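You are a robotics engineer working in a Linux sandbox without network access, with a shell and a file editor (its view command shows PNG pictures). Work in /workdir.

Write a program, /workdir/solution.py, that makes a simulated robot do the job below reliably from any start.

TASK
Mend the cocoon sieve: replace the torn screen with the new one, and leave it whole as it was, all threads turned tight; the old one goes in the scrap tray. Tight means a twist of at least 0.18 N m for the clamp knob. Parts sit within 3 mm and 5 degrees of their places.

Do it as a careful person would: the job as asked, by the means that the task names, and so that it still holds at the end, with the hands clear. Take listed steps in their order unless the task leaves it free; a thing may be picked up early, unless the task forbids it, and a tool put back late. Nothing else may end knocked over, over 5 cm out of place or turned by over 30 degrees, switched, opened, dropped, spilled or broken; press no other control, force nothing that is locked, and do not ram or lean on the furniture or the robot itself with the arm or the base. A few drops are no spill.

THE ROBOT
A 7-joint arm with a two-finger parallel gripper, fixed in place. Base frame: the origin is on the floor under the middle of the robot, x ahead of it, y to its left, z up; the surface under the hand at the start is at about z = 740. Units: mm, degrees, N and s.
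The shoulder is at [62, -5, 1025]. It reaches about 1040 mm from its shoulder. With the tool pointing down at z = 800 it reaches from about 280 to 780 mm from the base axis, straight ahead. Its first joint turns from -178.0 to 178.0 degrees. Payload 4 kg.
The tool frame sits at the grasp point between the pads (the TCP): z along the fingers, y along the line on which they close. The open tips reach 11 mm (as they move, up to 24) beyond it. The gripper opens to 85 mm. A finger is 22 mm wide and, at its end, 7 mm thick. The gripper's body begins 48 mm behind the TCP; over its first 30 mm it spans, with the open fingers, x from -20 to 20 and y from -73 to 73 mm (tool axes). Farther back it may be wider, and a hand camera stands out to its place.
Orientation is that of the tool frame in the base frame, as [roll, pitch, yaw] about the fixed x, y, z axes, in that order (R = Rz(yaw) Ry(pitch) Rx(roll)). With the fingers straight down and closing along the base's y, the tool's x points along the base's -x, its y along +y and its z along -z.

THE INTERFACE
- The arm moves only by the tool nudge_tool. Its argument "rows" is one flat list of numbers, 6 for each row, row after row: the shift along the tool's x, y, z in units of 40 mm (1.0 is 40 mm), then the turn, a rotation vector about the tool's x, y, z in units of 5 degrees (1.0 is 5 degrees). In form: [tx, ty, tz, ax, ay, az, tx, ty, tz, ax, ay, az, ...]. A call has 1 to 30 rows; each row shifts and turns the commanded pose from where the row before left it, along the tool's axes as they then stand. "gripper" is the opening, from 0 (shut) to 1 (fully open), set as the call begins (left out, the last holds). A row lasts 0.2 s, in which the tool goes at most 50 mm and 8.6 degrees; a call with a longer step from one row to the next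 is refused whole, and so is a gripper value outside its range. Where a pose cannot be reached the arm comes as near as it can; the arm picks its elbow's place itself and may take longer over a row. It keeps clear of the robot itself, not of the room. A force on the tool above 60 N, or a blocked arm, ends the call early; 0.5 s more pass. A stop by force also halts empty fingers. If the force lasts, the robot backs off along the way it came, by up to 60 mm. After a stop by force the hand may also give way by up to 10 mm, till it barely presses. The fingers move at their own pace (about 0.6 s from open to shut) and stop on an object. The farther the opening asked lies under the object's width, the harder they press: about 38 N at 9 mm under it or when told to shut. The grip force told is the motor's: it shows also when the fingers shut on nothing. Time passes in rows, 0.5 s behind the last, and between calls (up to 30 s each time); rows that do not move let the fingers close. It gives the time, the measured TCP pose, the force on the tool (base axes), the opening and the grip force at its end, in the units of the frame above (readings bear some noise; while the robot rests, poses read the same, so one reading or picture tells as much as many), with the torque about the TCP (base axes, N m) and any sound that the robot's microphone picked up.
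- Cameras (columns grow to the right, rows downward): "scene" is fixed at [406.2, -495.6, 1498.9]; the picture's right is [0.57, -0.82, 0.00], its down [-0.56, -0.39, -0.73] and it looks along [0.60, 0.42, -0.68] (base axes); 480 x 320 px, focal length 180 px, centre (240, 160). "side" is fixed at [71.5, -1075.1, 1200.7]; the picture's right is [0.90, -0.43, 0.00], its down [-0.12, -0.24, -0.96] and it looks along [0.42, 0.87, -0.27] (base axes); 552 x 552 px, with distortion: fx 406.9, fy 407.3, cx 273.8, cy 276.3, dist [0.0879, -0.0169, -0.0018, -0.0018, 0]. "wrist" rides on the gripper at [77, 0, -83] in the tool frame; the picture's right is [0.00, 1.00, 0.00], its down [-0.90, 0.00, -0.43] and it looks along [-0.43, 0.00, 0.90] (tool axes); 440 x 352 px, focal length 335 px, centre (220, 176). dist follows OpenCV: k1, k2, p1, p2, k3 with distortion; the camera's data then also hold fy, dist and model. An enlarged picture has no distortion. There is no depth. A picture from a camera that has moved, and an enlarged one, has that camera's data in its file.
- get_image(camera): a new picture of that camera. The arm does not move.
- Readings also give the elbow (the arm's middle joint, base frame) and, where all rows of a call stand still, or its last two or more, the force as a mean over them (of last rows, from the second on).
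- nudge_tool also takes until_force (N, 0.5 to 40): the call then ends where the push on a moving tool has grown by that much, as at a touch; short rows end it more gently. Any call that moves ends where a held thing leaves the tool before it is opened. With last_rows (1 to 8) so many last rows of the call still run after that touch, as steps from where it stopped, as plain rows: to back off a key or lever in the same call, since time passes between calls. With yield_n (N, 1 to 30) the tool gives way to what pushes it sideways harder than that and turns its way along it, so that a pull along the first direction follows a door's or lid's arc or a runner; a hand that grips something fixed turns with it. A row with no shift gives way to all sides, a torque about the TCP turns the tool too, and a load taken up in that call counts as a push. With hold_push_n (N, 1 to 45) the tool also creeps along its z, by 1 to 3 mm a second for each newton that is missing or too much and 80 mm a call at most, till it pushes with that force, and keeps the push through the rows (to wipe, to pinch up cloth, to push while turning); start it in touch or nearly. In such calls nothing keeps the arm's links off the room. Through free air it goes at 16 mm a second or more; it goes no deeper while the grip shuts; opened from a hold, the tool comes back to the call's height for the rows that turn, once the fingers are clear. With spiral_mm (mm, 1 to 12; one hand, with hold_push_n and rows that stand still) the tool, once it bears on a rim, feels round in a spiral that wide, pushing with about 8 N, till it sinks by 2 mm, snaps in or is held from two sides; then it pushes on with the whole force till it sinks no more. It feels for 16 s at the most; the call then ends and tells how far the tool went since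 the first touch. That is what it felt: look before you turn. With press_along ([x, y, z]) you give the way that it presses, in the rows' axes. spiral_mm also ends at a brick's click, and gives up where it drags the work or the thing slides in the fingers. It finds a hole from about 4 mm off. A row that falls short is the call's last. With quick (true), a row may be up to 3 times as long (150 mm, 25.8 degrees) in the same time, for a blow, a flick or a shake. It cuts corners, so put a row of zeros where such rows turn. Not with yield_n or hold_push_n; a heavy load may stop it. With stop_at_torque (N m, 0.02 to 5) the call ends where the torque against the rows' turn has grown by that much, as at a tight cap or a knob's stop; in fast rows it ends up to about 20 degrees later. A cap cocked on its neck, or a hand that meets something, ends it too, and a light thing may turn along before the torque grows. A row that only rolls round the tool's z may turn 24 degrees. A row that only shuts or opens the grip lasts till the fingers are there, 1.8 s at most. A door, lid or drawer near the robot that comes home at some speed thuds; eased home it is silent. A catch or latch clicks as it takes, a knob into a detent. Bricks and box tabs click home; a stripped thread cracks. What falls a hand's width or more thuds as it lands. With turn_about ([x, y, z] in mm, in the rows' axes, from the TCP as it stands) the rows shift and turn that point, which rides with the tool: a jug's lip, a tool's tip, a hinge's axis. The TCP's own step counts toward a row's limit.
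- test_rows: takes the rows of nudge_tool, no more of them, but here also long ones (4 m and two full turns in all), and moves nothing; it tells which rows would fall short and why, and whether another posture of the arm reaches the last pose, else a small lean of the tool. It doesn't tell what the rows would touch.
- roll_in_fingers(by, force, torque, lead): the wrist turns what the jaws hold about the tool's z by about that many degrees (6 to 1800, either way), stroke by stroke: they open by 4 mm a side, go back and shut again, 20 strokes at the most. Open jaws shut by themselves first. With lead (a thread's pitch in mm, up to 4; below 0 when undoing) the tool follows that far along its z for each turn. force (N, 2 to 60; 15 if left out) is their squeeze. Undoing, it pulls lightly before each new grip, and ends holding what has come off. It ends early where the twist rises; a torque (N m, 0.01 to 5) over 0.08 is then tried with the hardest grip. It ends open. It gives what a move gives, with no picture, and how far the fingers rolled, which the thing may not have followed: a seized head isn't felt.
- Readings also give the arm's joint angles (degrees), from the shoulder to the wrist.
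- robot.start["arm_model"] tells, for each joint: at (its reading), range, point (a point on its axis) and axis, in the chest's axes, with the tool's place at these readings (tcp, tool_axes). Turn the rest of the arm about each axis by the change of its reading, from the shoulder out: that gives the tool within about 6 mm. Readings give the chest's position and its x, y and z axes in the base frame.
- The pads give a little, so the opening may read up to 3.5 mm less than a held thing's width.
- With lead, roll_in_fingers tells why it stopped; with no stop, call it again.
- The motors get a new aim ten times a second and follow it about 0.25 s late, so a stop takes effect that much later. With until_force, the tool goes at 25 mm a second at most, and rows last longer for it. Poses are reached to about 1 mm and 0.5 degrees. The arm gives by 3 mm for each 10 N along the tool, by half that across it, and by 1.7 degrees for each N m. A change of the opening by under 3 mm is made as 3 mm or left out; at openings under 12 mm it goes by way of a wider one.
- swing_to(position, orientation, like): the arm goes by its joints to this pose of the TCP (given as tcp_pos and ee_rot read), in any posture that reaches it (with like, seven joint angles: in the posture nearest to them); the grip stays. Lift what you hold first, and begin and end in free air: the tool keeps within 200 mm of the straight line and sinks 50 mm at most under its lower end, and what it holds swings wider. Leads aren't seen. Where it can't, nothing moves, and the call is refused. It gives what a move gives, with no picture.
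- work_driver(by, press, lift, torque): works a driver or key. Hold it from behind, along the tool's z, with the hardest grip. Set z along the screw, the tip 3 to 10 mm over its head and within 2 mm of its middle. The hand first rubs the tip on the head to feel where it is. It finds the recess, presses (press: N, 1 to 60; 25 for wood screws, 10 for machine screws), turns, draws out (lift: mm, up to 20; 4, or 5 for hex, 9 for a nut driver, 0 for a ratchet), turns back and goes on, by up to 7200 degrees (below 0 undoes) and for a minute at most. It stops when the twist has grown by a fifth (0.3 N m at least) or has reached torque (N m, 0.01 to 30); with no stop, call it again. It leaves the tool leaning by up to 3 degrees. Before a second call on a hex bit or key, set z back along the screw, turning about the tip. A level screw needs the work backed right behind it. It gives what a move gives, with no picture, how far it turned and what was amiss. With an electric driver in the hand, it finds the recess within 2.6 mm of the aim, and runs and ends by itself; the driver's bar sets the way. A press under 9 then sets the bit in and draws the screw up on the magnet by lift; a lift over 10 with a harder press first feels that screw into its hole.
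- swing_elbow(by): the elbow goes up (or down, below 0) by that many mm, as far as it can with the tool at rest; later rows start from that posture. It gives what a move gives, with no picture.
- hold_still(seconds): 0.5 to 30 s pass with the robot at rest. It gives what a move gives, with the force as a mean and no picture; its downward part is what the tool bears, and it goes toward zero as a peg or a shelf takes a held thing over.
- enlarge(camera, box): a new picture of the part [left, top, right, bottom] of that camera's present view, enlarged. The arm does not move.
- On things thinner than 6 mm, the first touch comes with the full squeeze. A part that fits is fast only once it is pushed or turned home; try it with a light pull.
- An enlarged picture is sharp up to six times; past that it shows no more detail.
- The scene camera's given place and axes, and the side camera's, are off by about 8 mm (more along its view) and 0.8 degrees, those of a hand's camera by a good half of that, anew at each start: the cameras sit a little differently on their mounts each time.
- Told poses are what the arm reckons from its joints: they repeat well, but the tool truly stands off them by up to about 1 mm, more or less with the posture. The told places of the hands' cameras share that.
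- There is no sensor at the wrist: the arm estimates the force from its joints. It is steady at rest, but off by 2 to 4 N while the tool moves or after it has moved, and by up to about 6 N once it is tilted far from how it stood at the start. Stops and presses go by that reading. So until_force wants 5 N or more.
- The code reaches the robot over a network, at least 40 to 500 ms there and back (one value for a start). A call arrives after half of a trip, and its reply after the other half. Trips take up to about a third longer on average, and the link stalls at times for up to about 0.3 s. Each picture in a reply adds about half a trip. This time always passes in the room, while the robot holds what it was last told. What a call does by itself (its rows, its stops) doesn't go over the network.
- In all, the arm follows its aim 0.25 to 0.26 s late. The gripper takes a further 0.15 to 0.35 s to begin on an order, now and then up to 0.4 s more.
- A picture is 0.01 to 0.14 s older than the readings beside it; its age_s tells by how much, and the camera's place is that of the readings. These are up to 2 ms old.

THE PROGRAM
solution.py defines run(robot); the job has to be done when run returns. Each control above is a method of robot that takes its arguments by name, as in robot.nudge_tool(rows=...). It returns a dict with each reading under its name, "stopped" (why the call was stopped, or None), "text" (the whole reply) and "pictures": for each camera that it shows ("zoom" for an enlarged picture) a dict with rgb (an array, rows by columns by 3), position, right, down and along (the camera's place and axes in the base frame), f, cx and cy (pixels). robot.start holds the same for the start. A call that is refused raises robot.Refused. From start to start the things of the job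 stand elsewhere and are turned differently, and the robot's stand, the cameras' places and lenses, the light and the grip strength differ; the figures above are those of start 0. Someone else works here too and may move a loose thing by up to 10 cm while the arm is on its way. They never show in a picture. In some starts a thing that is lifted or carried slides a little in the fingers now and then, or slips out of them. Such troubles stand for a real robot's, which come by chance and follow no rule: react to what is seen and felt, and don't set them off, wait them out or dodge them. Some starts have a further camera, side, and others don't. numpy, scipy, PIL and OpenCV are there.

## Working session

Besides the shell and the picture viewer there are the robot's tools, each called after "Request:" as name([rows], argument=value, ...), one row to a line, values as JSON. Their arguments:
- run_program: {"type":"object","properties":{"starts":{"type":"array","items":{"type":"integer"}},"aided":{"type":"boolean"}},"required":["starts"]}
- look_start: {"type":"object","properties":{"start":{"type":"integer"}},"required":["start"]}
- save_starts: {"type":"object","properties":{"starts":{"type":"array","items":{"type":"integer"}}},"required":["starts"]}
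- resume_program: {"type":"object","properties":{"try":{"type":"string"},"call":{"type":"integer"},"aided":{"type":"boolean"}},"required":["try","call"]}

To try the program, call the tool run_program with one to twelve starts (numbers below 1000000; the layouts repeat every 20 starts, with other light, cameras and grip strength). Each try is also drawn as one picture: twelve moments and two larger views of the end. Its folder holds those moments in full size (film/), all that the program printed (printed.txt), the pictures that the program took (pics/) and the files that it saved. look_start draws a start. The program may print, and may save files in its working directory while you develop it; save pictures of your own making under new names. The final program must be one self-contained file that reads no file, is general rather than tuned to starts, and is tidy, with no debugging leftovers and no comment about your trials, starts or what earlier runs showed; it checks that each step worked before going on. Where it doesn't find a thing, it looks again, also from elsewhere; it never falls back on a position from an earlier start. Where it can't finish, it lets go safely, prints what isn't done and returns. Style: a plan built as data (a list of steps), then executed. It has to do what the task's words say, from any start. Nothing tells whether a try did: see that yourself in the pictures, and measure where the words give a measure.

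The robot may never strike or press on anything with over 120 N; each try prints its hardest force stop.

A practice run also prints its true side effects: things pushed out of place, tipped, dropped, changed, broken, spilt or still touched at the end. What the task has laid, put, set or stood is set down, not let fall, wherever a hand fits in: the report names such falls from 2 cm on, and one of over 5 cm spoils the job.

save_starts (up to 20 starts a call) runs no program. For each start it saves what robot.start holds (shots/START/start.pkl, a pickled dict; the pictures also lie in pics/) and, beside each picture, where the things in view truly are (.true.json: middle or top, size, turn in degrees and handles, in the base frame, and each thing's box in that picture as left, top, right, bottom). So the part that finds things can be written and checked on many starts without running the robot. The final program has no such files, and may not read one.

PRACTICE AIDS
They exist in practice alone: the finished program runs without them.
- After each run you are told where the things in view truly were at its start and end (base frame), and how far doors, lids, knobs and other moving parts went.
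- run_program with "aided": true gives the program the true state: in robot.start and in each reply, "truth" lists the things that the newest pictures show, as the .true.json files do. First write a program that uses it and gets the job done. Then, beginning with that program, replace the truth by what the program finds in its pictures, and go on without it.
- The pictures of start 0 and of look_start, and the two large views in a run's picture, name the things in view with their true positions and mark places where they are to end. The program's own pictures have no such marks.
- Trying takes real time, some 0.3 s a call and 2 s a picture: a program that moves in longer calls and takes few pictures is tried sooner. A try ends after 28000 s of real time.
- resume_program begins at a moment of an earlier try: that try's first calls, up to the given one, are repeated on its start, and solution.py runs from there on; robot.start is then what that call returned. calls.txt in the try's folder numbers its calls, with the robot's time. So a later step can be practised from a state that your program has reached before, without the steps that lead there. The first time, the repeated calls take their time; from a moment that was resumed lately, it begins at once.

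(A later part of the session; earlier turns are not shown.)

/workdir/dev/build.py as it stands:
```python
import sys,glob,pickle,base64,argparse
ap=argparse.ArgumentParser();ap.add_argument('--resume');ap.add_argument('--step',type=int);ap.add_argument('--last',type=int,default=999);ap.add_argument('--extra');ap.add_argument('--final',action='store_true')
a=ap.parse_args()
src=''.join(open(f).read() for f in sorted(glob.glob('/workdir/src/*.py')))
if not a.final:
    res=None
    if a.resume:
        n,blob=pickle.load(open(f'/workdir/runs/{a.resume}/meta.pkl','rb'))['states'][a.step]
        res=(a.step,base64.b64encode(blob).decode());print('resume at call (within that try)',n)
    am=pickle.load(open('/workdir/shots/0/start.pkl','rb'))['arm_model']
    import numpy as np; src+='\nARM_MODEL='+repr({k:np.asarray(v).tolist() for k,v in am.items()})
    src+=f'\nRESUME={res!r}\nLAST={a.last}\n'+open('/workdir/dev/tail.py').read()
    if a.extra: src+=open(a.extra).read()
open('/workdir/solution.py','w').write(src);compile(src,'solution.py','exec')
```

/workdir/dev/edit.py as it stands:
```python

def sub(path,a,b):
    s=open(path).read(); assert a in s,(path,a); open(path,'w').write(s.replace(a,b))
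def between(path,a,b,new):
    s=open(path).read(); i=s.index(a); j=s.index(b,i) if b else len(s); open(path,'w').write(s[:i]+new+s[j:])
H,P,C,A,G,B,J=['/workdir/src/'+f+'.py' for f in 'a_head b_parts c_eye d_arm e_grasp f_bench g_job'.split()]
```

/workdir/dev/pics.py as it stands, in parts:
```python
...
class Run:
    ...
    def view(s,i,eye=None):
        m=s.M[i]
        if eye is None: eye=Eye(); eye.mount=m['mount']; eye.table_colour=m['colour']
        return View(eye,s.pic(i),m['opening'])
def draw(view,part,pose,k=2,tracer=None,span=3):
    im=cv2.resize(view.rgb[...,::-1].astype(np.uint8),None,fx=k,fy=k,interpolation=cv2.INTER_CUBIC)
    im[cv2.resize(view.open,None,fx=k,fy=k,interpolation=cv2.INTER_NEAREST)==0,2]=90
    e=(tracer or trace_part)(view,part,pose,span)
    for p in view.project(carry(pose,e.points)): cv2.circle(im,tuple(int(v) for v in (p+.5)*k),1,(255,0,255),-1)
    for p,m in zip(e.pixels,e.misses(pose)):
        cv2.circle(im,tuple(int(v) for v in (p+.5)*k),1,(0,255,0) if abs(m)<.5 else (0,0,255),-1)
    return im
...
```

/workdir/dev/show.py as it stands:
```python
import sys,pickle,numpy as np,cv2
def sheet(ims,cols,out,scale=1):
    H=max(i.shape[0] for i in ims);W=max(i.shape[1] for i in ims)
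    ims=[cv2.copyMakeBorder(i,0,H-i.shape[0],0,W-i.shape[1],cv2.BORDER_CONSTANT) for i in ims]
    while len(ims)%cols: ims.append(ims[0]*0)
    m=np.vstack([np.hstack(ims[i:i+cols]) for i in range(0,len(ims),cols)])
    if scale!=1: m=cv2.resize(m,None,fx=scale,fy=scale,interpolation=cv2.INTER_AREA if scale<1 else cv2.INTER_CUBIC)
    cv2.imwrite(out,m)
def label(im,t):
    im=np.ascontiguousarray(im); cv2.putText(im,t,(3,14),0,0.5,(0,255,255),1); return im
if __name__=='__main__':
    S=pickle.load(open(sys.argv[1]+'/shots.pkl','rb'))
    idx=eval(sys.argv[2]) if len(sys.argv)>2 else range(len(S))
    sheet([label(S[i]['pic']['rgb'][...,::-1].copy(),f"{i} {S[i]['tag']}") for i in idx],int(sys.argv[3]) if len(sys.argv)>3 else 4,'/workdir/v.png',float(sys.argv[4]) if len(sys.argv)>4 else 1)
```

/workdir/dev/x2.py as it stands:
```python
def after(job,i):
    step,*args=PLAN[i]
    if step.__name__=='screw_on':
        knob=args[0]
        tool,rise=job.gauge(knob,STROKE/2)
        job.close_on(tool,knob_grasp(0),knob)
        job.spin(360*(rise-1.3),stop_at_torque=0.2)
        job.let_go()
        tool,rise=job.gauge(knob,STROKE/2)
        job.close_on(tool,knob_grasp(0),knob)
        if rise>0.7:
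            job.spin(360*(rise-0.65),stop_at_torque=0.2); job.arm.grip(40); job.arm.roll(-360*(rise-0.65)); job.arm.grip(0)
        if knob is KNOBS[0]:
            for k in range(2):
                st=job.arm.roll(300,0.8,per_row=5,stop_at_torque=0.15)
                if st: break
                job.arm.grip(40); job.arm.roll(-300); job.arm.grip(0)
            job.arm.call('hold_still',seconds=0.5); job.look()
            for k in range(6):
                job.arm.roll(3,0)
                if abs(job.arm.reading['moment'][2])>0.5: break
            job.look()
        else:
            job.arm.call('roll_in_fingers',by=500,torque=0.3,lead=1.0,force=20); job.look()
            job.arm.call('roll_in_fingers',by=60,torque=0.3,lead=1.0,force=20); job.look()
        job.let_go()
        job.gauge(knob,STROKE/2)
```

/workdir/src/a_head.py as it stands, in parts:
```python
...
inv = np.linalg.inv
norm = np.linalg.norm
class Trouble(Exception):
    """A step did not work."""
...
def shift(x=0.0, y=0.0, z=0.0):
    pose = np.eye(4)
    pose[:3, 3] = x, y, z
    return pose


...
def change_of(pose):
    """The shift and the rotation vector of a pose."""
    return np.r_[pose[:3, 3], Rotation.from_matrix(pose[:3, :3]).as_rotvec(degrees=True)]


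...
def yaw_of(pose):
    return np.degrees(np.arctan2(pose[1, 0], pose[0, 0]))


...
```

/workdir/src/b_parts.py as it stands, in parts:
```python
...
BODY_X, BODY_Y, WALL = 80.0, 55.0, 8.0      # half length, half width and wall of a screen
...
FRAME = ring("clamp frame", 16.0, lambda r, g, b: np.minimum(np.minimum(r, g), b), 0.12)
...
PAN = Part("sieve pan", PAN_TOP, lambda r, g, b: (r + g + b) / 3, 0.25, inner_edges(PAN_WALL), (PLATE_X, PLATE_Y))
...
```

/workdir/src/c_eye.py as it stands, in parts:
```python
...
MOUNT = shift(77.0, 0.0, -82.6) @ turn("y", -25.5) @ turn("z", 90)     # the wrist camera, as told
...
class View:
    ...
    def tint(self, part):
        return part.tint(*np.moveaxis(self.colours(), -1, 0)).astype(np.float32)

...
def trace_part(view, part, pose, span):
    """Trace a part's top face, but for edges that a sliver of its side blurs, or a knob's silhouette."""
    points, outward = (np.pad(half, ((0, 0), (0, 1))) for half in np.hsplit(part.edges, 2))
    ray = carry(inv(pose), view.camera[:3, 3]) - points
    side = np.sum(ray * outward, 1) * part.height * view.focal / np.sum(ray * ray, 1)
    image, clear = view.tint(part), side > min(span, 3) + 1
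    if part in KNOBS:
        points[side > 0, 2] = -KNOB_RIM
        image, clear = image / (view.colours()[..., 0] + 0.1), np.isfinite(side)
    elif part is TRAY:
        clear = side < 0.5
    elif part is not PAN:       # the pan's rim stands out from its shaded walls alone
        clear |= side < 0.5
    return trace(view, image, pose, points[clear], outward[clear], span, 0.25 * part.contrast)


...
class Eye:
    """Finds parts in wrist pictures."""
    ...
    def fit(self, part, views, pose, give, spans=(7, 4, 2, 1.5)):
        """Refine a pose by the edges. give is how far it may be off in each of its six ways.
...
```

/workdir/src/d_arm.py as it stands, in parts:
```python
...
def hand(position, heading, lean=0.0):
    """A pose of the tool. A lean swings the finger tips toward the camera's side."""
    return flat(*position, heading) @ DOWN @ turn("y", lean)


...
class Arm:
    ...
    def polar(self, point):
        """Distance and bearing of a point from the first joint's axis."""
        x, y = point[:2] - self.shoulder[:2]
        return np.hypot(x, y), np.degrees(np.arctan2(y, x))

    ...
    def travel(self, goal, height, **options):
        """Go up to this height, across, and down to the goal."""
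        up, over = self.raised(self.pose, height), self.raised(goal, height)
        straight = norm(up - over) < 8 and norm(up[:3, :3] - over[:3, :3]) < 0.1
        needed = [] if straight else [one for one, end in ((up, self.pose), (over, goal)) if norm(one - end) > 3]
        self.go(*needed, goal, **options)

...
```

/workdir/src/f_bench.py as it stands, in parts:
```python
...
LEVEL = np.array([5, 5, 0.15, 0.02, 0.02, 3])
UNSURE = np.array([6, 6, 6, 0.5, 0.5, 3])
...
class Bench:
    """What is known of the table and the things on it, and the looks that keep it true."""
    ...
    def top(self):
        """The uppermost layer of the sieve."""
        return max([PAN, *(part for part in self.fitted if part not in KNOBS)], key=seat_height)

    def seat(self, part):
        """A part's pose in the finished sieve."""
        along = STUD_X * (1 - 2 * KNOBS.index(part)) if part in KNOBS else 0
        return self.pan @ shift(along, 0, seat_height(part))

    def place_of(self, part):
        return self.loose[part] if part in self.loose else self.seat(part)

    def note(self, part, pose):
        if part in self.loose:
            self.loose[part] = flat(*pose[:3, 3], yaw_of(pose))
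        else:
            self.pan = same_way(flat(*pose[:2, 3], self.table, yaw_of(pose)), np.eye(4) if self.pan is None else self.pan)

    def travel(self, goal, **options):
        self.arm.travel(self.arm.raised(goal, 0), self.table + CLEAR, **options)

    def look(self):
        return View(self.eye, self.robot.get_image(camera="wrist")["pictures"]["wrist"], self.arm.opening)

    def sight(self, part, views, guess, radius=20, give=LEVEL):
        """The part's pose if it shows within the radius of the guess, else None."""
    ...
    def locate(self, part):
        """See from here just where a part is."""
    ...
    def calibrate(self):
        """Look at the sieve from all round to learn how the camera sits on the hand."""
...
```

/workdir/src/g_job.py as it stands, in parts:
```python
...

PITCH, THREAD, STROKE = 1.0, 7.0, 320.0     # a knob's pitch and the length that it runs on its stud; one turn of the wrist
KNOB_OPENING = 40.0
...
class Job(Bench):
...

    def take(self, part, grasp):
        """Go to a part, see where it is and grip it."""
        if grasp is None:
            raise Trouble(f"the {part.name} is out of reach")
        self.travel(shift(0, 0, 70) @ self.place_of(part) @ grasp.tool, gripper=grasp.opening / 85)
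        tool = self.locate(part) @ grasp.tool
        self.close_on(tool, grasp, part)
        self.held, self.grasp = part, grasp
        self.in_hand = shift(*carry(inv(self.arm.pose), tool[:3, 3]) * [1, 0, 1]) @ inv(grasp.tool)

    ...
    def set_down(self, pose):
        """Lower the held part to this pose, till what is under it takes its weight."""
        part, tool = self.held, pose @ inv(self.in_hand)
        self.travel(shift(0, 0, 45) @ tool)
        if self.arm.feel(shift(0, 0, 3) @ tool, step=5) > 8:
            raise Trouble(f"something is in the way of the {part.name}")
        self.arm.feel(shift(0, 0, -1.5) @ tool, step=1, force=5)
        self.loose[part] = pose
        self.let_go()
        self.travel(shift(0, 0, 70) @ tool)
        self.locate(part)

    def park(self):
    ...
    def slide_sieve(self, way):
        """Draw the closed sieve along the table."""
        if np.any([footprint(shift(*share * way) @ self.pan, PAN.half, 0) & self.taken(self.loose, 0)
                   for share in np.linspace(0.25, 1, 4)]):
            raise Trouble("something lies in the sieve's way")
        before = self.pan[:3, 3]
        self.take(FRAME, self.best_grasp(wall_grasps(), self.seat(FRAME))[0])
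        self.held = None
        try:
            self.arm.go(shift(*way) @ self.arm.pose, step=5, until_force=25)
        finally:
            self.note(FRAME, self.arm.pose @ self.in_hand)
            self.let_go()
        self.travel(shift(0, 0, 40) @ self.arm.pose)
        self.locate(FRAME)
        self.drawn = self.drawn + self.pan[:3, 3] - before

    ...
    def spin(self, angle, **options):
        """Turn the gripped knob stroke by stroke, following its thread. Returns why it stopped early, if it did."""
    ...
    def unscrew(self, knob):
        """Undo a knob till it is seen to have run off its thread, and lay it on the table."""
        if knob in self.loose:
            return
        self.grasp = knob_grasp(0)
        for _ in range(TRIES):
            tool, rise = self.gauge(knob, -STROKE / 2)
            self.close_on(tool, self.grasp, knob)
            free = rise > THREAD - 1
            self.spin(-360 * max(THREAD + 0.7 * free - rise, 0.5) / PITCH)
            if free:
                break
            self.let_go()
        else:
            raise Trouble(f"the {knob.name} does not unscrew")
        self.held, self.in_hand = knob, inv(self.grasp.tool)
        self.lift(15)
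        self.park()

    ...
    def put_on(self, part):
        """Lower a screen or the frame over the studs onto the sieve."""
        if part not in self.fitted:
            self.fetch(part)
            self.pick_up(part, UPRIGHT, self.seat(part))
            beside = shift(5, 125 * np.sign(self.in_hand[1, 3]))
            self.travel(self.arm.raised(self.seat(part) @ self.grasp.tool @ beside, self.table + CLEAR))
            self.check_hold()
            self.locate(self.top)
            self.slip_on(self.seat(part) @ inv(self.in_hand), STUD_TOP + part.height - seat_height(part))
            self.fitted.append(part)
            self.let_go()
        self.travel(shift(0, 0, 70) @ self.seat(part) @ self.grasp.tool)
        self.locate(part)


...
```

```bash
cd /workdir; for s in 51 41 47; do echo == $s; grep -v '^#.* t[0-9]' runs/011_start$s/log.txt | grep -v '^  [ F]\{1,3\}[^ ]' | grep 'fit\|calib\|====' | grep -v '^#' | cut -c1-170 | tail -14; done; for s in 53 45 42 47; do echo == $s; grep 'gauge rise\|calibrate \[' runs/011_start$s/log.txt | cut -c1-200; done
```

```text
== 51
==== step 0 after call 0 survey []
==== step 1 after call 36 touch_table []
==== step 2 after call 39 calibrate []
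      fit clamp frame [ 690.37 -294.49  868.2 ] yaw -3.02 tilt [ 0.11 -0.09] q 0.83
      fit clamp frame [ 692.7  -294.5   867.59] yaw -2.73 tilt [0.55 1.15] q 0.61
      fit clamp frame [ 687.38 -297.42  868.06] yaw -3.03 tilt [-0.25 -0.02] q 0.83
      fit clamp frame [ 687.25 -297.28  868.04] yaw -3.09 tilt [-0.08 -0.2 ] q 0.83
      fit clamp frame [ 689.93 -300.18  868.29] yaw -3.02 tilt [ 0.08 -0.38] q 0.80
      fit clamp frame [ 690.03 -300.62  868.08] yaw -3.12 tilt [ 0.17 -0.15] q 0.87
      fit clamp frame [ 693.24 -297.28  868.44] yaw -3.08 tilt [0.17 0.07] q 0.72
      fit clamp frame [ 693.33 -297.98  867.87] yaw -3.04 tilt [ 0.2  -0.19] q 0.89
      calibrate [ 690.4  -297.45  865.4 ] yaw -3.01 tilt [0. 0.] mount [-2.35 -3.05  1.84 -0.19 -0.08 -0.07]
==== step 3 after call 55 draw_in []
      fit clamp frame [ 689.46 -298.17  864.98] yaw -2.97 tilt [ 0.   -0.01] q 0.55
== 41
==== step 0 after call 0 survey []
==== step 1 after call 18 touch_table []
==== step 2 after call 21 calibrate []
      fit clamp frame [ 663.87 -156.82  865.13] yaw -7.68 tilt [-0.06 -0.42] q 0.90
      fit clamp frame [ 664.15 -156.64  864.51] yaw -7.66 tilt [ 0.16 -0.28] q 0.85
      fit clamp frame [ 663.46 -154.52  864.31] yaw -7.73 tilt [ 0.42 -0.26] q 0.71
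      fit clamp frame [ 663.97 -155.06  865.18] yaw -7.72 tilt [ 0.44 -0.18] q 0.85
      fit clamp frame [ 661.97 -154.95  865.16] yaw -7.68 tilt [0.11 0.2 ] q 0.85
      fit clamp frame [ 661.91 -154.97  864.71] yaw -7.62 tilt [0.   0.14] q 0.81
      fit clamp frame [ 662.28 -157.22  864.82] yaw -7.65 tilt [-0.26  0.1 ] q 0.79
      fit clamp frame [ 662.17 -156.36  865.2 ] yaw -7.66 tilt [-0.33 -0.09] q 0.84
      calibrate [ 663.02 -155.83  866.29] yaw -7.46 tilt [0. 0.] mount [ 0.04  1.17 -1.36  0.24  0.31 -0.09]
==== step 3 after call 37 draw_in []
      fit clamp frame [ 659.24 -155.39  866.14] yaw -7.43 tilt [ 0.   -0.01] q 0.29
== 47
      fit first clamp knob [654.74  66.17 881.18] yaw 9.29 tilt [0. 0.] q 0.86
      fit first clamp knob [654.19  64.35 889.24] yaw 9.29 tilt [0. 0.] q 1.00
      fit first clamp knob [655.34  64.94 887.15] yaw 9.29 tilt [0. 0.] q 0.82
      fit first clamp knob [714.1  -84.77 754.82] yaw 70.10 tilt [0. 0.] q 1.00
==== step 6 after call 108 unscrew ['second clamp knob']
      fit second clamp knob [471.04  36.03 881.62] yaw 9.29 tilt [0. 0.] q 0.90
      fit second clamp knob [471.46  36.37 880.57] yaw 9.29 tilt [0. 0.] q 0.95
      fit second clamp knob [469.18  35.46 887.15] yaw 9.29 tilt [0. 0.] q 0.78
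      fit second clamp knob [469.65  35.7  886.29] yaw 9.29 tilt [0. 0.] q 0.90
      fit second clamp knob [469.58  35.42 887.21] yaw 9.29 tilt [0. 0.] q 0.76
      fit second clamp knob [469.88  35.47 886.72] yaw 9.29 tilt [0. 0.] q 0.89
      fit second clamp knob [390.36  11.4  754.84] yaw 86.60 tilt [0. 0.] q 1.00
==== step 7 after call 184 remove ['clamp frame']
      fit clamp frame [559.11  49.46 866.13] yaw 9.10 tilt [-0.01  0.  ] q 0.52
== 53
==== step 2 after call 21 calibrate []
      calibrate [338.52  54.86 865.5 ] yaw 40.68 tilt [0. 0.] mount [-1.13  2.55  2.04  0.14 -0.14 -0.46]
      gauge rise 0.08
      gauge rise 5.61
      gauge rise 5.89
      gauge rise 5.99
== 45
==== step 2 after call 21 calibrate []
      calibrate [ 459.25 -119.39  866.02] yaw 7.59 tilt [0. 0.] mount [ 0.87  0.21  4.95  0.06 -0.4   0.56]
      gauge rise 0.07
      gauge rise 6.15
      gauge rise -0.21
      gauge rise 5.99
      gauge rise 5.83
      gauge rise 5.72
== 42
==== step 2 after call 21 calibrate []
      calibrate [ 541.94 -274.44  865.7 ] yaw 15.67 tilt [0. 0.] mount [ 4.57 -2.92 -2.69 -0.29 -0.58  0.41]
      gauge rise -0.97
      gauge rise 5.02
      gauge rise 4.93
      gauge rise 4.89
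== 47
==== step 2 after call 21 calibrate []
      calibrate [562.53  51.22 865.72] yaw 9.29 tilt [0. 0.] mount [-5.49  1.04  6.4  -0.34  0.03  0.13]
      gauge rise 0.48
      gauge rise 6.45
      gauge rise -0.13
      gauge rise 5.59
      gauge rise 6.02
```

```bash
cd /workdir/dev; cat > t8.py <<'E'
from pics import *
ims=[]
for r in ('011_start51','011_start41','011_start47'):
    R=Run(r);i=len(R.M)-1;v=R.view(i);m=R.M[i];pose=m['pan']@shift(0,0,126)
    ims.append(label(draw(v,FRAME,pose,2),r))
    t=v.tint(FRAME);ims.append(cv2.resize(np.dstack([np.clip(t*150,0,255)]*3).astype(np.uint8),None,fx=2,fy=2))
sheet(ims,2,'/workdir/v.png',0.8)
E
python3 t8.py
```

```text
(no output)
```

View /workdir/v.png

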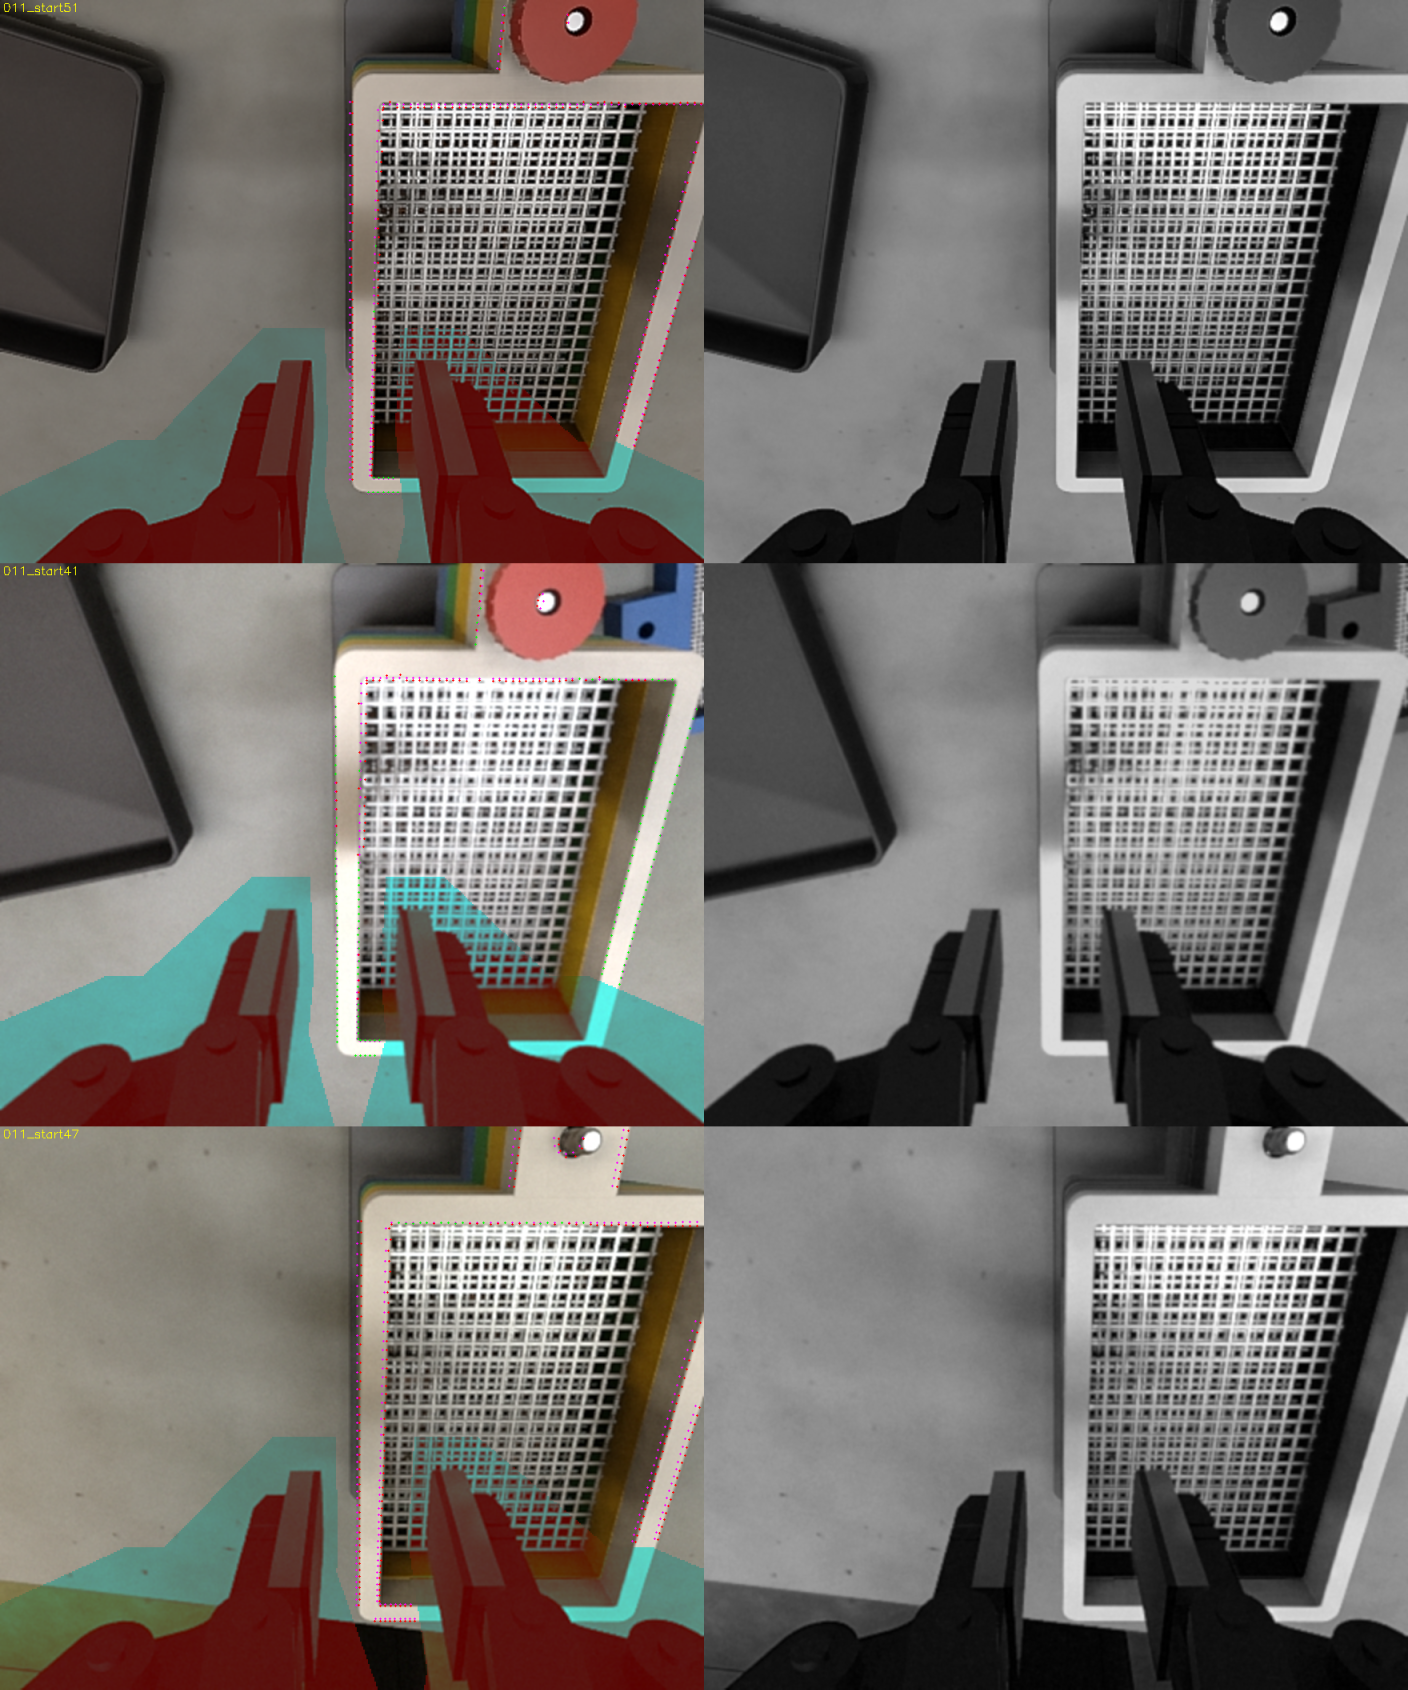

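```bash
cd /workdir/dev; python3 - <<'E'
from edit import *
sub(C,'''    elif part is not PAN:       # the pan's rim stands out from its shaded walls alone
''','''    elif part is FRAME:         # the white frame does not stand out from the mesh within it
        clear |= (side < 0.5) & (np.sum(points * outward, 1) > 0)
    elif part is not PAN:       # the pan's rim stands out from its shaded walls alone
''')
sub(J,'''    def take(self, part, grasp):''','''    def look_over(self, part, grasp):
        """Hover over a grasp, far enough back to see a screen's end, and see just where the part is."""
        back = 40 if grasp.thickness == WALL and not grasp.lean else 0
        self.travel(shift(0, 0, 70) @ self.place_of(part) @ grasp.tool @ shift(-back), gripper=grasp.opening / 85)
        return self.locate(part)

    def take(self, part, grasp):''')
sub(J,'''        self.travel(shift(0, 0, 70) @ self.place_of(part) @ grasp.tool, gripper=grasp.opening / 85)
        tool = self.locate(part) @ grasp.tool
''','''        tool = self.look_over(part, grasp) @ grasp.tool
''')
sub(J,'''        self.travel(shift(0, 0, 70) @ tool)
        self.locate(part)
''','''        self.look_over(part, self.grasp)
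''')
sub(J,'''        self.travel(shift(0, 0, 40) @ self.arm.pose)
        self.locate(FRAME)
''','''        self.look_over(FRAME, self.grasp)
''')
sub(J,'''        self.travel(shift(0, 0, 70) @ self.seat(part) @ self.grasp.tool)
        self.locate(part)
''','''        self.look_over(part, self.grasp)
''')
sub(J,"1.0, 7.0, 320.0","1.0, 6.0, 320.0")
sub(J,'''            free = rise > THREAD - 1
            self.spin(-360 * max(THREAD + 0.7 * free - rise, 0.5) / PITCH)
            if free:
''','''            last = rise > THREAD - 2.5
            self.spin(-360 * max(THREAD + (1.5 if last else -0.7) - rise, 0.5) / PITCH)
            if last:
''')
sub(A,'''        straight = norm(up - over) < 8 and norm(up[:3, :3] - over[:3, :3]) < 0.1''','''        straight = norm(up - over) < 45 and norm(up[:3, :3] - over[:3, :3]) < 0.1''')
E
cat > t9.py <<'E'
from pics import *
import re
for r in sorted(glob.glob('/workdir/runs/011*')):
    R=Run(r.split('/')[-1]);idx=[i for i,m in enumerate(R.M) if 'calibrate' in m['tag']]
    eye=Eye();eye.table_colour=R.M[idx[0]]['colour'];m=R.M[idx[0]]
    b=Bench.__new__(Bench);b.eye=eye;views=[R.view(i,eye) for i in idx];top=m['pan']@shift(0,0,126)
    poses=[b.sight(FRAME,[v],top,30,UNSURE) for v in views]
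    p=eye.calibrate(views,poses,top[2,3]);print(r[-2:],p[:3,3],round(yaw_of(p),2),change_of(inv(MOUNT)@eye.mount))
    f=[eye.fit(FRAME,[v],p,LEVEL) for v in views]
    print('   q',np.array([q for _,q in f]),'sd',np.std([change_of(inv(p)@a) for a,_ in f],0)[[0,1,5]])
E
python3 t9.py; grep -c . ../runs/011_start51/log.txt; grep 'spot' ../runs/011_start51/log.txt | head -6
```

```text
41 [ 663.06 -155.84  866.29] -7.49 [ 0.34  1.02 -1.35  0.21  0.25 -0.08]
   q [0.86 0.83 0.74 0.84 0.89 0.86 0.76 0.86] sd [0.04 0.09 0.02]
42 [ 541.85 -274.42  865.69] 15.74 [ 4.38 -2.46 -2.49 -0.2  -0.54  0.35]
   q [0.8  0.77 0.78 0.85 0.83 0.76 0.78 0.8 ] sd [0.27 0.22 0.02]
45 [ 459.3  -119.42  866.02] 7.56 [ 1.24  0.11  4.99  0.03 -0.48  0.57]
   q [0.84 0.84 0.79 0.86 0.83 0.85 0.78 0.88] sd [0.11 0.09 0.03]
102
      spot sieve [ 687. -300.  881.] yaw 177.00 tilt [0. 0.] s 0.86
      spot new screen [ 843. -585.  762.] yaw 84.00 tilt [0. 0.] s 0.19
      spot scrap tray [738.  -3. 775.] yaw 69.00 tilt [0. 0.] s 0.92
      spot sieve [ 687. -300.  881.] yaw 177.00 tilt [0. 0.] s 0.86
      spot new screen [ 843. -588.  762.] yaw 81.00 tilt [0. 0.] s 0.79
      spot scrap tray [735.  -6. 775.] yaw 69.00 tilt [0. 0.] s 0.89Traceback (most recent call last):
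    m, n = a.shape[-2:]
    ^^^^
ValueError: not enough values to unpack (expected 2, got 0)

During handling of the above exception, another exception occurred:

Traceback (most recent call last):
  File "/workdir/dev/t9.py", line 8, in <module>
    p=eye.calibrate(views,poses,top[2,3]);print(r[-2:],p[:3,3],round(yaw_of(p),2),change_of(inv(MOUNT)@eye.mount))
  File "<string>", line 354, in calibrate
  File "<string>", line 266, in trace_part
numpy.linalg.LinAlgError: 0-dimensional array given. Array must be at least two-dimensional
```

```bash
cd /workdir; grep -n 'swing_to' runs/011_start*/log.txt | cut -c1-330 | head -7;  awk '/step 4/,/step 5/' runs/011_start42/log.txt | cut -c1-300
```

```text
runs/011_start41/log.txt:3:#2 t9.1 survey swing_to {'position': [483.8970024958484, 72.7743132948285, 1220.0], 'orientation': [180, -17, 9.743784514669665], 'like': [9.743784514669665, 5, 0, 72, 0, 86, 0]} [483.8, 72.4, 1220.2] [179.8, -16.8, 9.8] F [2.4, 3.9, 1.8] M [-0.57, 0.47, -0.23] w 85.1 J [8, 5, -2, 72, 0, 86, 0]  
runs/011_start42/log.txt:3:#2 t9.4 survey swing_to {'position': [463.03507066387624, 149.67572123250733, 1220.0], 'orientation': [180, -17, 20.39854154919521], 'like': [20.39854154919521, 5, 0, 72, 0, 86, 0]} [463.5, 149.7, 1219.9] [-179.9, -17.0, 20.6] F [-0.7, 0.0, -1.1] M [0.03, 0.08, 0.04] w 85.1 J [22, 5, 2, 72, 0, 86, 1]  
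runs/011_start45/log.txt:3:#2 t9.3 survey swing_to {'position': [462.6706678411844, 150.4848236933797, 1220.0], 'orientation': [180, -17, 20.49938115810222], 'like': [20.49938115810222, 5, 0, 72, 0, 86, 0]} [462.8, 150.0, 1219.7] [-179.9, -16.9, 20.5] F [-1.0, -0.3, -1.4] M [0.03, -0.21, -0.17] w 85.3 J [22, 5, 2, 72, 0, 86, 1] 
runs/011_start47/log.txt:3:#2 t8.7 survey swing_to {'position': [376.42340041855533, -291.0635823168113, 1220.0], 'orientation': [180, -17, -42.619356490746846], 'like': [-42.619356490746846, 5, 0, 72, 0, 86, 0]} [376.2, -291.2, 1220.4] [-179.8, -16.8, -42.8] F [-2.2, -2.5, 0.8] M [0.23, -0.19, 0.11] w 85.1 J [-37, 5, 6, 72, -1,
runs/011_start51/log.txt:3:#2 t9.6 survey swing_to {'position': [457.52366284837944, 163.79307481698254, 1220.0], 'orientation': [180, -17, 22.375907017999314], 'like': [22.375907017999314, 5, 0, 72, 0, 86, 0]} [457.7, 163.7, 1220.2] [180.0, -17.0, 22.6] F [-0.2, -0.5, -1.4] M [0.03, -0.06, 0.06] w 85.1 J [16, 5, -7, 72, 1, 86, 
runs/011_start53/log.txt:3:#2 t9.2 survey swing_to {'position': [396.6250218243152, 267.80254795372855, 1220.0], 'orientation': [180, -17, 38.52064756560946], 'like': [38.52064756560946, 5, 0, 72, 0, 86, 0]} [396.6, 268.5, 1219.4] [179.8, -16.9, 38.6] F [1.6, -1.0, -0.7] M [0.08, 0.12, 0.0] w 85.3 J [41, 5, 2, 72, 0, 86, 0]  
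==== step 4 after call 37 fetch ['new screen']
#38 t74.9 travel<take<pick_up<fetch  {'gripper': 48, 'n': 19, 'sum': [-160.9, 216.7, 89.4, -51.1, 55.0, 97.4]} [742.3, -475.6, 841.6] [179.5, -55.0, -8.5] F [-1.0, -0.4, -1.6] M [-0.04, 0.2, 0.03] w 48.3 J [-60, 67, -33, 67, -43, 11, 88]  
#39 pic16 look<locate<take<pick_up  
      spot new screen [ 743.35 -565.65  761.7 ] yaw 81.00 tilt [0. 0.] s 0.35
      fit new screen [ 743.03 -566.36  761.64] yaw 81.72 tilt [-0.  0.] q 1.00
#40 t76.8 close_on<take<pick_up<fetch  {'n': 3, 'sum': [-41.1, 1.5, 30.8, 0.7, 0.0, -0.1]} [743.5, -477.8, 790.5] [-179.7, -55.1, -8.6] F [-2.5, 0.2, -0.8] M [0.05, 0.29, 0.07] w 48.3 J [-62, 74, -38, 65, -40, 9, 92]  
#41 t78.9 close_on<take<pick_up<fetch  {'until_force': 6.0, 'n': 7, 'sum': [-16.5, -0.3, 11.7, 0.0, -0.1, -0.2]} [744.3, -477.1, 770.1] [-179.6, -55.1, -8.6] F [-0.7, -0.7, -2.2] M [0.12, 0.1, 0.04] w 48.3 J [-62, 77, -40, 64, -40, 8, 94]  
#42 t80.3 close_on<take<pick_up<fetch  {'gripper': 0, 'n': 1, 'sum': [0.0, 0.0, 0.0, 0.0, 0.0, 0.0]} [744.4, -476.8, 769.9] [-179.6, -55.0, -8.7] F [-2.4, -0.8, -0.6] M [0.07, 0.16, 0.06] w 32.0 J [-62, 77, -39, 64, -40, 8, 94]  
#43 t82.2 lift<pick_up<fetch  {'until_force': 8, 'n': 6, 'sum': [24.6, -0.1, -17.2, 0.0, 0.0, 0.0]} [744.4, -476.3, 799.8] [-179.9, -54.7, -8.4] F [-2.4, -0.9, -2.6] M [0.39, 0.11, 0.07] w 32.0 J [-61, 73, -36, 65, -40, 10, 90]  
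#44 t87.4 travel<set_down<park<fetch  {'n': 15, 'sum': [-124.0, -2.9, -202.2, 0.0, 0.3, 0.0]} [511.5, -440.4, 814.0] [179.8, -55.2, -8.1] F [-1.3, -0.9, -1.6] M [0.23, 0.14, 0.25] w 32.0 J [-98, 73, -60, 104, -35, -6, 110]  
#45 t89.9 set_down<park<fetch  {'until_force': 6.0, 'n': 9, 'sum': [-33.9, -1.2, 23.2, 0.0, -0.2, 0.1]} [511.1, -439.1, 772.9] [179.9, -55.1, -8.3] F [-1.6, 0.4, -3.2] M [0.22, -0.23, 0.08] w 32.0 J [-99, 80, -61, 104, -35, -9, 116]  
#46 t91.7 set_down<park<fetch  {'until_force': 5, 'n': 5, 'sum': [-3.5, 0.1, 2.7, 0.1, -0.1, 0.0]} [511.6, -438.5, 770.0] [-179.8, -55.1, -8.4] F [-2.0, 0.2, 0.3] M [0.32, -0.14, 0.15] w 32.0 J [-99, 80, -60, 104, -34, -9, 116]  
#47 t93.0 let_go<set_down<park<fetch  {'gripper': 48, 'n': 1, 'sum': [0.0, 0.0, 0.0, 0.0, 0.0, 0.0]} [510.9, -438.7, 768.5] [-179.8, -55.1, -8.5] F [-2.5, 0.4, -1.1] M [0.17, -0.08, 0.05] w 48.1 J [-99, 80, -60, 104, -34, -9, 116]  
#48 t94.1 let_go<set_down<park<fetch  {'n': 2, 'sum': [24.6, -0.1, -17.2, 0.0, 0.0, 0.0]} [511.2, -437.9, 798.4] [-179.7, -55.0, -8.5] F [-1.8, 0.0, -0.4] M [0.15, 0.2, 0.03] w 48.1 J [-99, 75, -60, 104, -36, -7, 113]  
#49 t95.2 travel<set_down<park<fetch  {'n': 2, 'sum': [34.2, 1.3, -23.6, -0.2, 0.0, -0.1]} [511.6, -439.8, 840.5] [-179.8, -55.1, -8.5] F [-2.6, -0.8, -1.1] M [0.21, 0.13, 0.07] w 48.1 J [-98, 68, -59, 105, -39, -3, 110]  
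#50 pic17 look<locate<set_down<park  TRUTH new screen 512.0 -528.0 751.0 -98.0 0
      spot new screen [ 510.35 -527.65  761.7 ] yaw 81.68 tilt [0. 0.] s 0.34
      fit new screen [ 510.77 -527.51  761.72] yaw 81.81 tilt [-0. -0.] q 1.00
==== step 5 after call 50 unscrew ['first clamp knob']
```

```bash
cd /workdir/dev; python3 - <<'E'
from edit import *
sub('t9.py',"    p=eye.cal","    print([p is not None for p in poses]);ok=[i for i,p in enumerate(poses) if p is not None]\n    p=eye.cal")
sub('t9.py',"calibrate(views,poses,","calibrate([views[i] for i in ok],[poses[i] for i in ok],")
sub('t9.py',"'/workdir/runs/011*'))","'/workdir/runs/011*'))[3:]")
E
python3 t9.py; grep 'fit clamp\|spot clamp' ../runs/011_start47/log.txt | head -16;  cd ..; python3 dev/build.py --extra dev/x2.py
```

```text
[True, False, True, True, True, True, True, True]
47 [562.56  51.13 865.72] 9.21 [-5.18  1.22  6.5  -0.31 -0.04  0.18]
   q [0.84 0.83 0.8  0.87 0.87 0.85 0.72 0.81] sd [0.08 0.17 0.02]
[True, True, True, True, True, True, True, True]
51 [ 690.31 -297.46  865.41] -3.14 [-2.55 -2.71  1.96 -0.12 -0.06  0.07]
   q [0.78 0.75 0.82 0.87 0.81 0.83 0.77 0.91] sd [0.1  0.14 0.03]
[True, True, True, True, True, True, True, True]
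53 [338.52  54.84 865.5 ] 40.7 [-1.31  2.89  2.15  0.21 -0.1  -0.48]
   q [0.79 0.81 0.79 0.87 0.81 0.81 0.8  0.82] sd [0.14 0.11 0.05]
      spot clamp frame [557.35  51.35 865.7 ] yaw 9.00 tilt [0. 0.] s 0.59
      fit clamp frame [555.4   50.54 870.5 ] yaw 9.39 tilt [-0.31  0.16] q 0.70
      spot clamp frame [557.35  53.35 865.7 ] yaw 9.00 tilt [0. 0.] s 0.41
      fit clamp frame [557.79  53.97 865.17] yaw 10.17 tilt [2.08 1.24] q 0.56
      spot clamp frame [559.35  43.35 865.7 ] yaw 9.00 tilt [0. 0.] s 0.58
      fit clamp frame [559.84  43.31 868.55] yaw 8.94 tilt [ 0.62 -2.04] q 0.67
      spot clamp frame [561.35  45.35 865.7 ] yaw 9.00 tilt [0. 0.] s 0.53
      fit clamp frame [562.86  44.21 870.68] yaw 9.39 tilt [-0.16 -0.24] q 0.84
      spot clamp frame [565.35  51.35 865.7 ] yaw 9.00 tilt [0. 0.] s 0.57
      fit clamp frame [566.27  51.07 869.17] yaw 9.42 tilt [ 0.01 -2.56] q 0.73
      spot clamp frame [569.35  49.35 865.7 ] yaw 9.00 tilt [0. 0.] s 0.45
      fit clamp frame [569.75  51.65 870.62] yaw 9.45 tilt [ 0.1  -0.29] q 0.84
      spot clamp frame [563.35  59.35 865.7 ] yaw 9.00 tilt [0. 0.] s 0.54
      fit clamp frame [561.94  58.61 870.75] yaw 9.38 tilt [0.19 0.18] q 0.75
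      spot clamp frame [563.35  55.35 865.7 ] yaw 12.00 tilt [0. 0.] s 0.47
      fit clamp frame [562.21  58.2  871.06] yaw 9.37 tilt [0.11 0.39] q 0.75
```

```bash
cd /workdir/dev; python3 - <<'E'
from edit import *
between(B,"        views, poses = [], []\n        top = self.seat(FRAME)","    # ---- choosing",'''        views, top = [], self.seat(FRAME)
        bearing = self.arm.polar(top[:3, 3])[1]
        for roll, aside, height in ((-135, 50, 155), (-135, -50, 110), (-45, -50, 155), (-45, 50, 110),
                                    (45, 50, 155), (45, -50, 110), (135, -50, 155), (135, 50, 110)):
            self.travel(hand(top[:3, 3] + [0, 0, height], bearing + roll) @ shift(0.4 * height - 55, aside), gripper=1.0)
            views.append(self.look())
        for radius, give, needed in ((30, UNSURE, 4), (6, LEVEL, 6)):
            poses = {view: self.sight(FRAME, [view], top, radius, give) for view in views}
            poses = {view: pose for view, pose in poses.items() if pose is not None}
            if len(poses) < needed:
                raise Trouble("the clamp frame does not show from enough sides")
            top = self.eye.calibrate(list(poses), list(poses.values()), top[2, 3])
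        self.note(FRAME, top)

''')
E
cd ..; python3 dev/build.py --extra dev/x2.py
```

```text
(no output)
```

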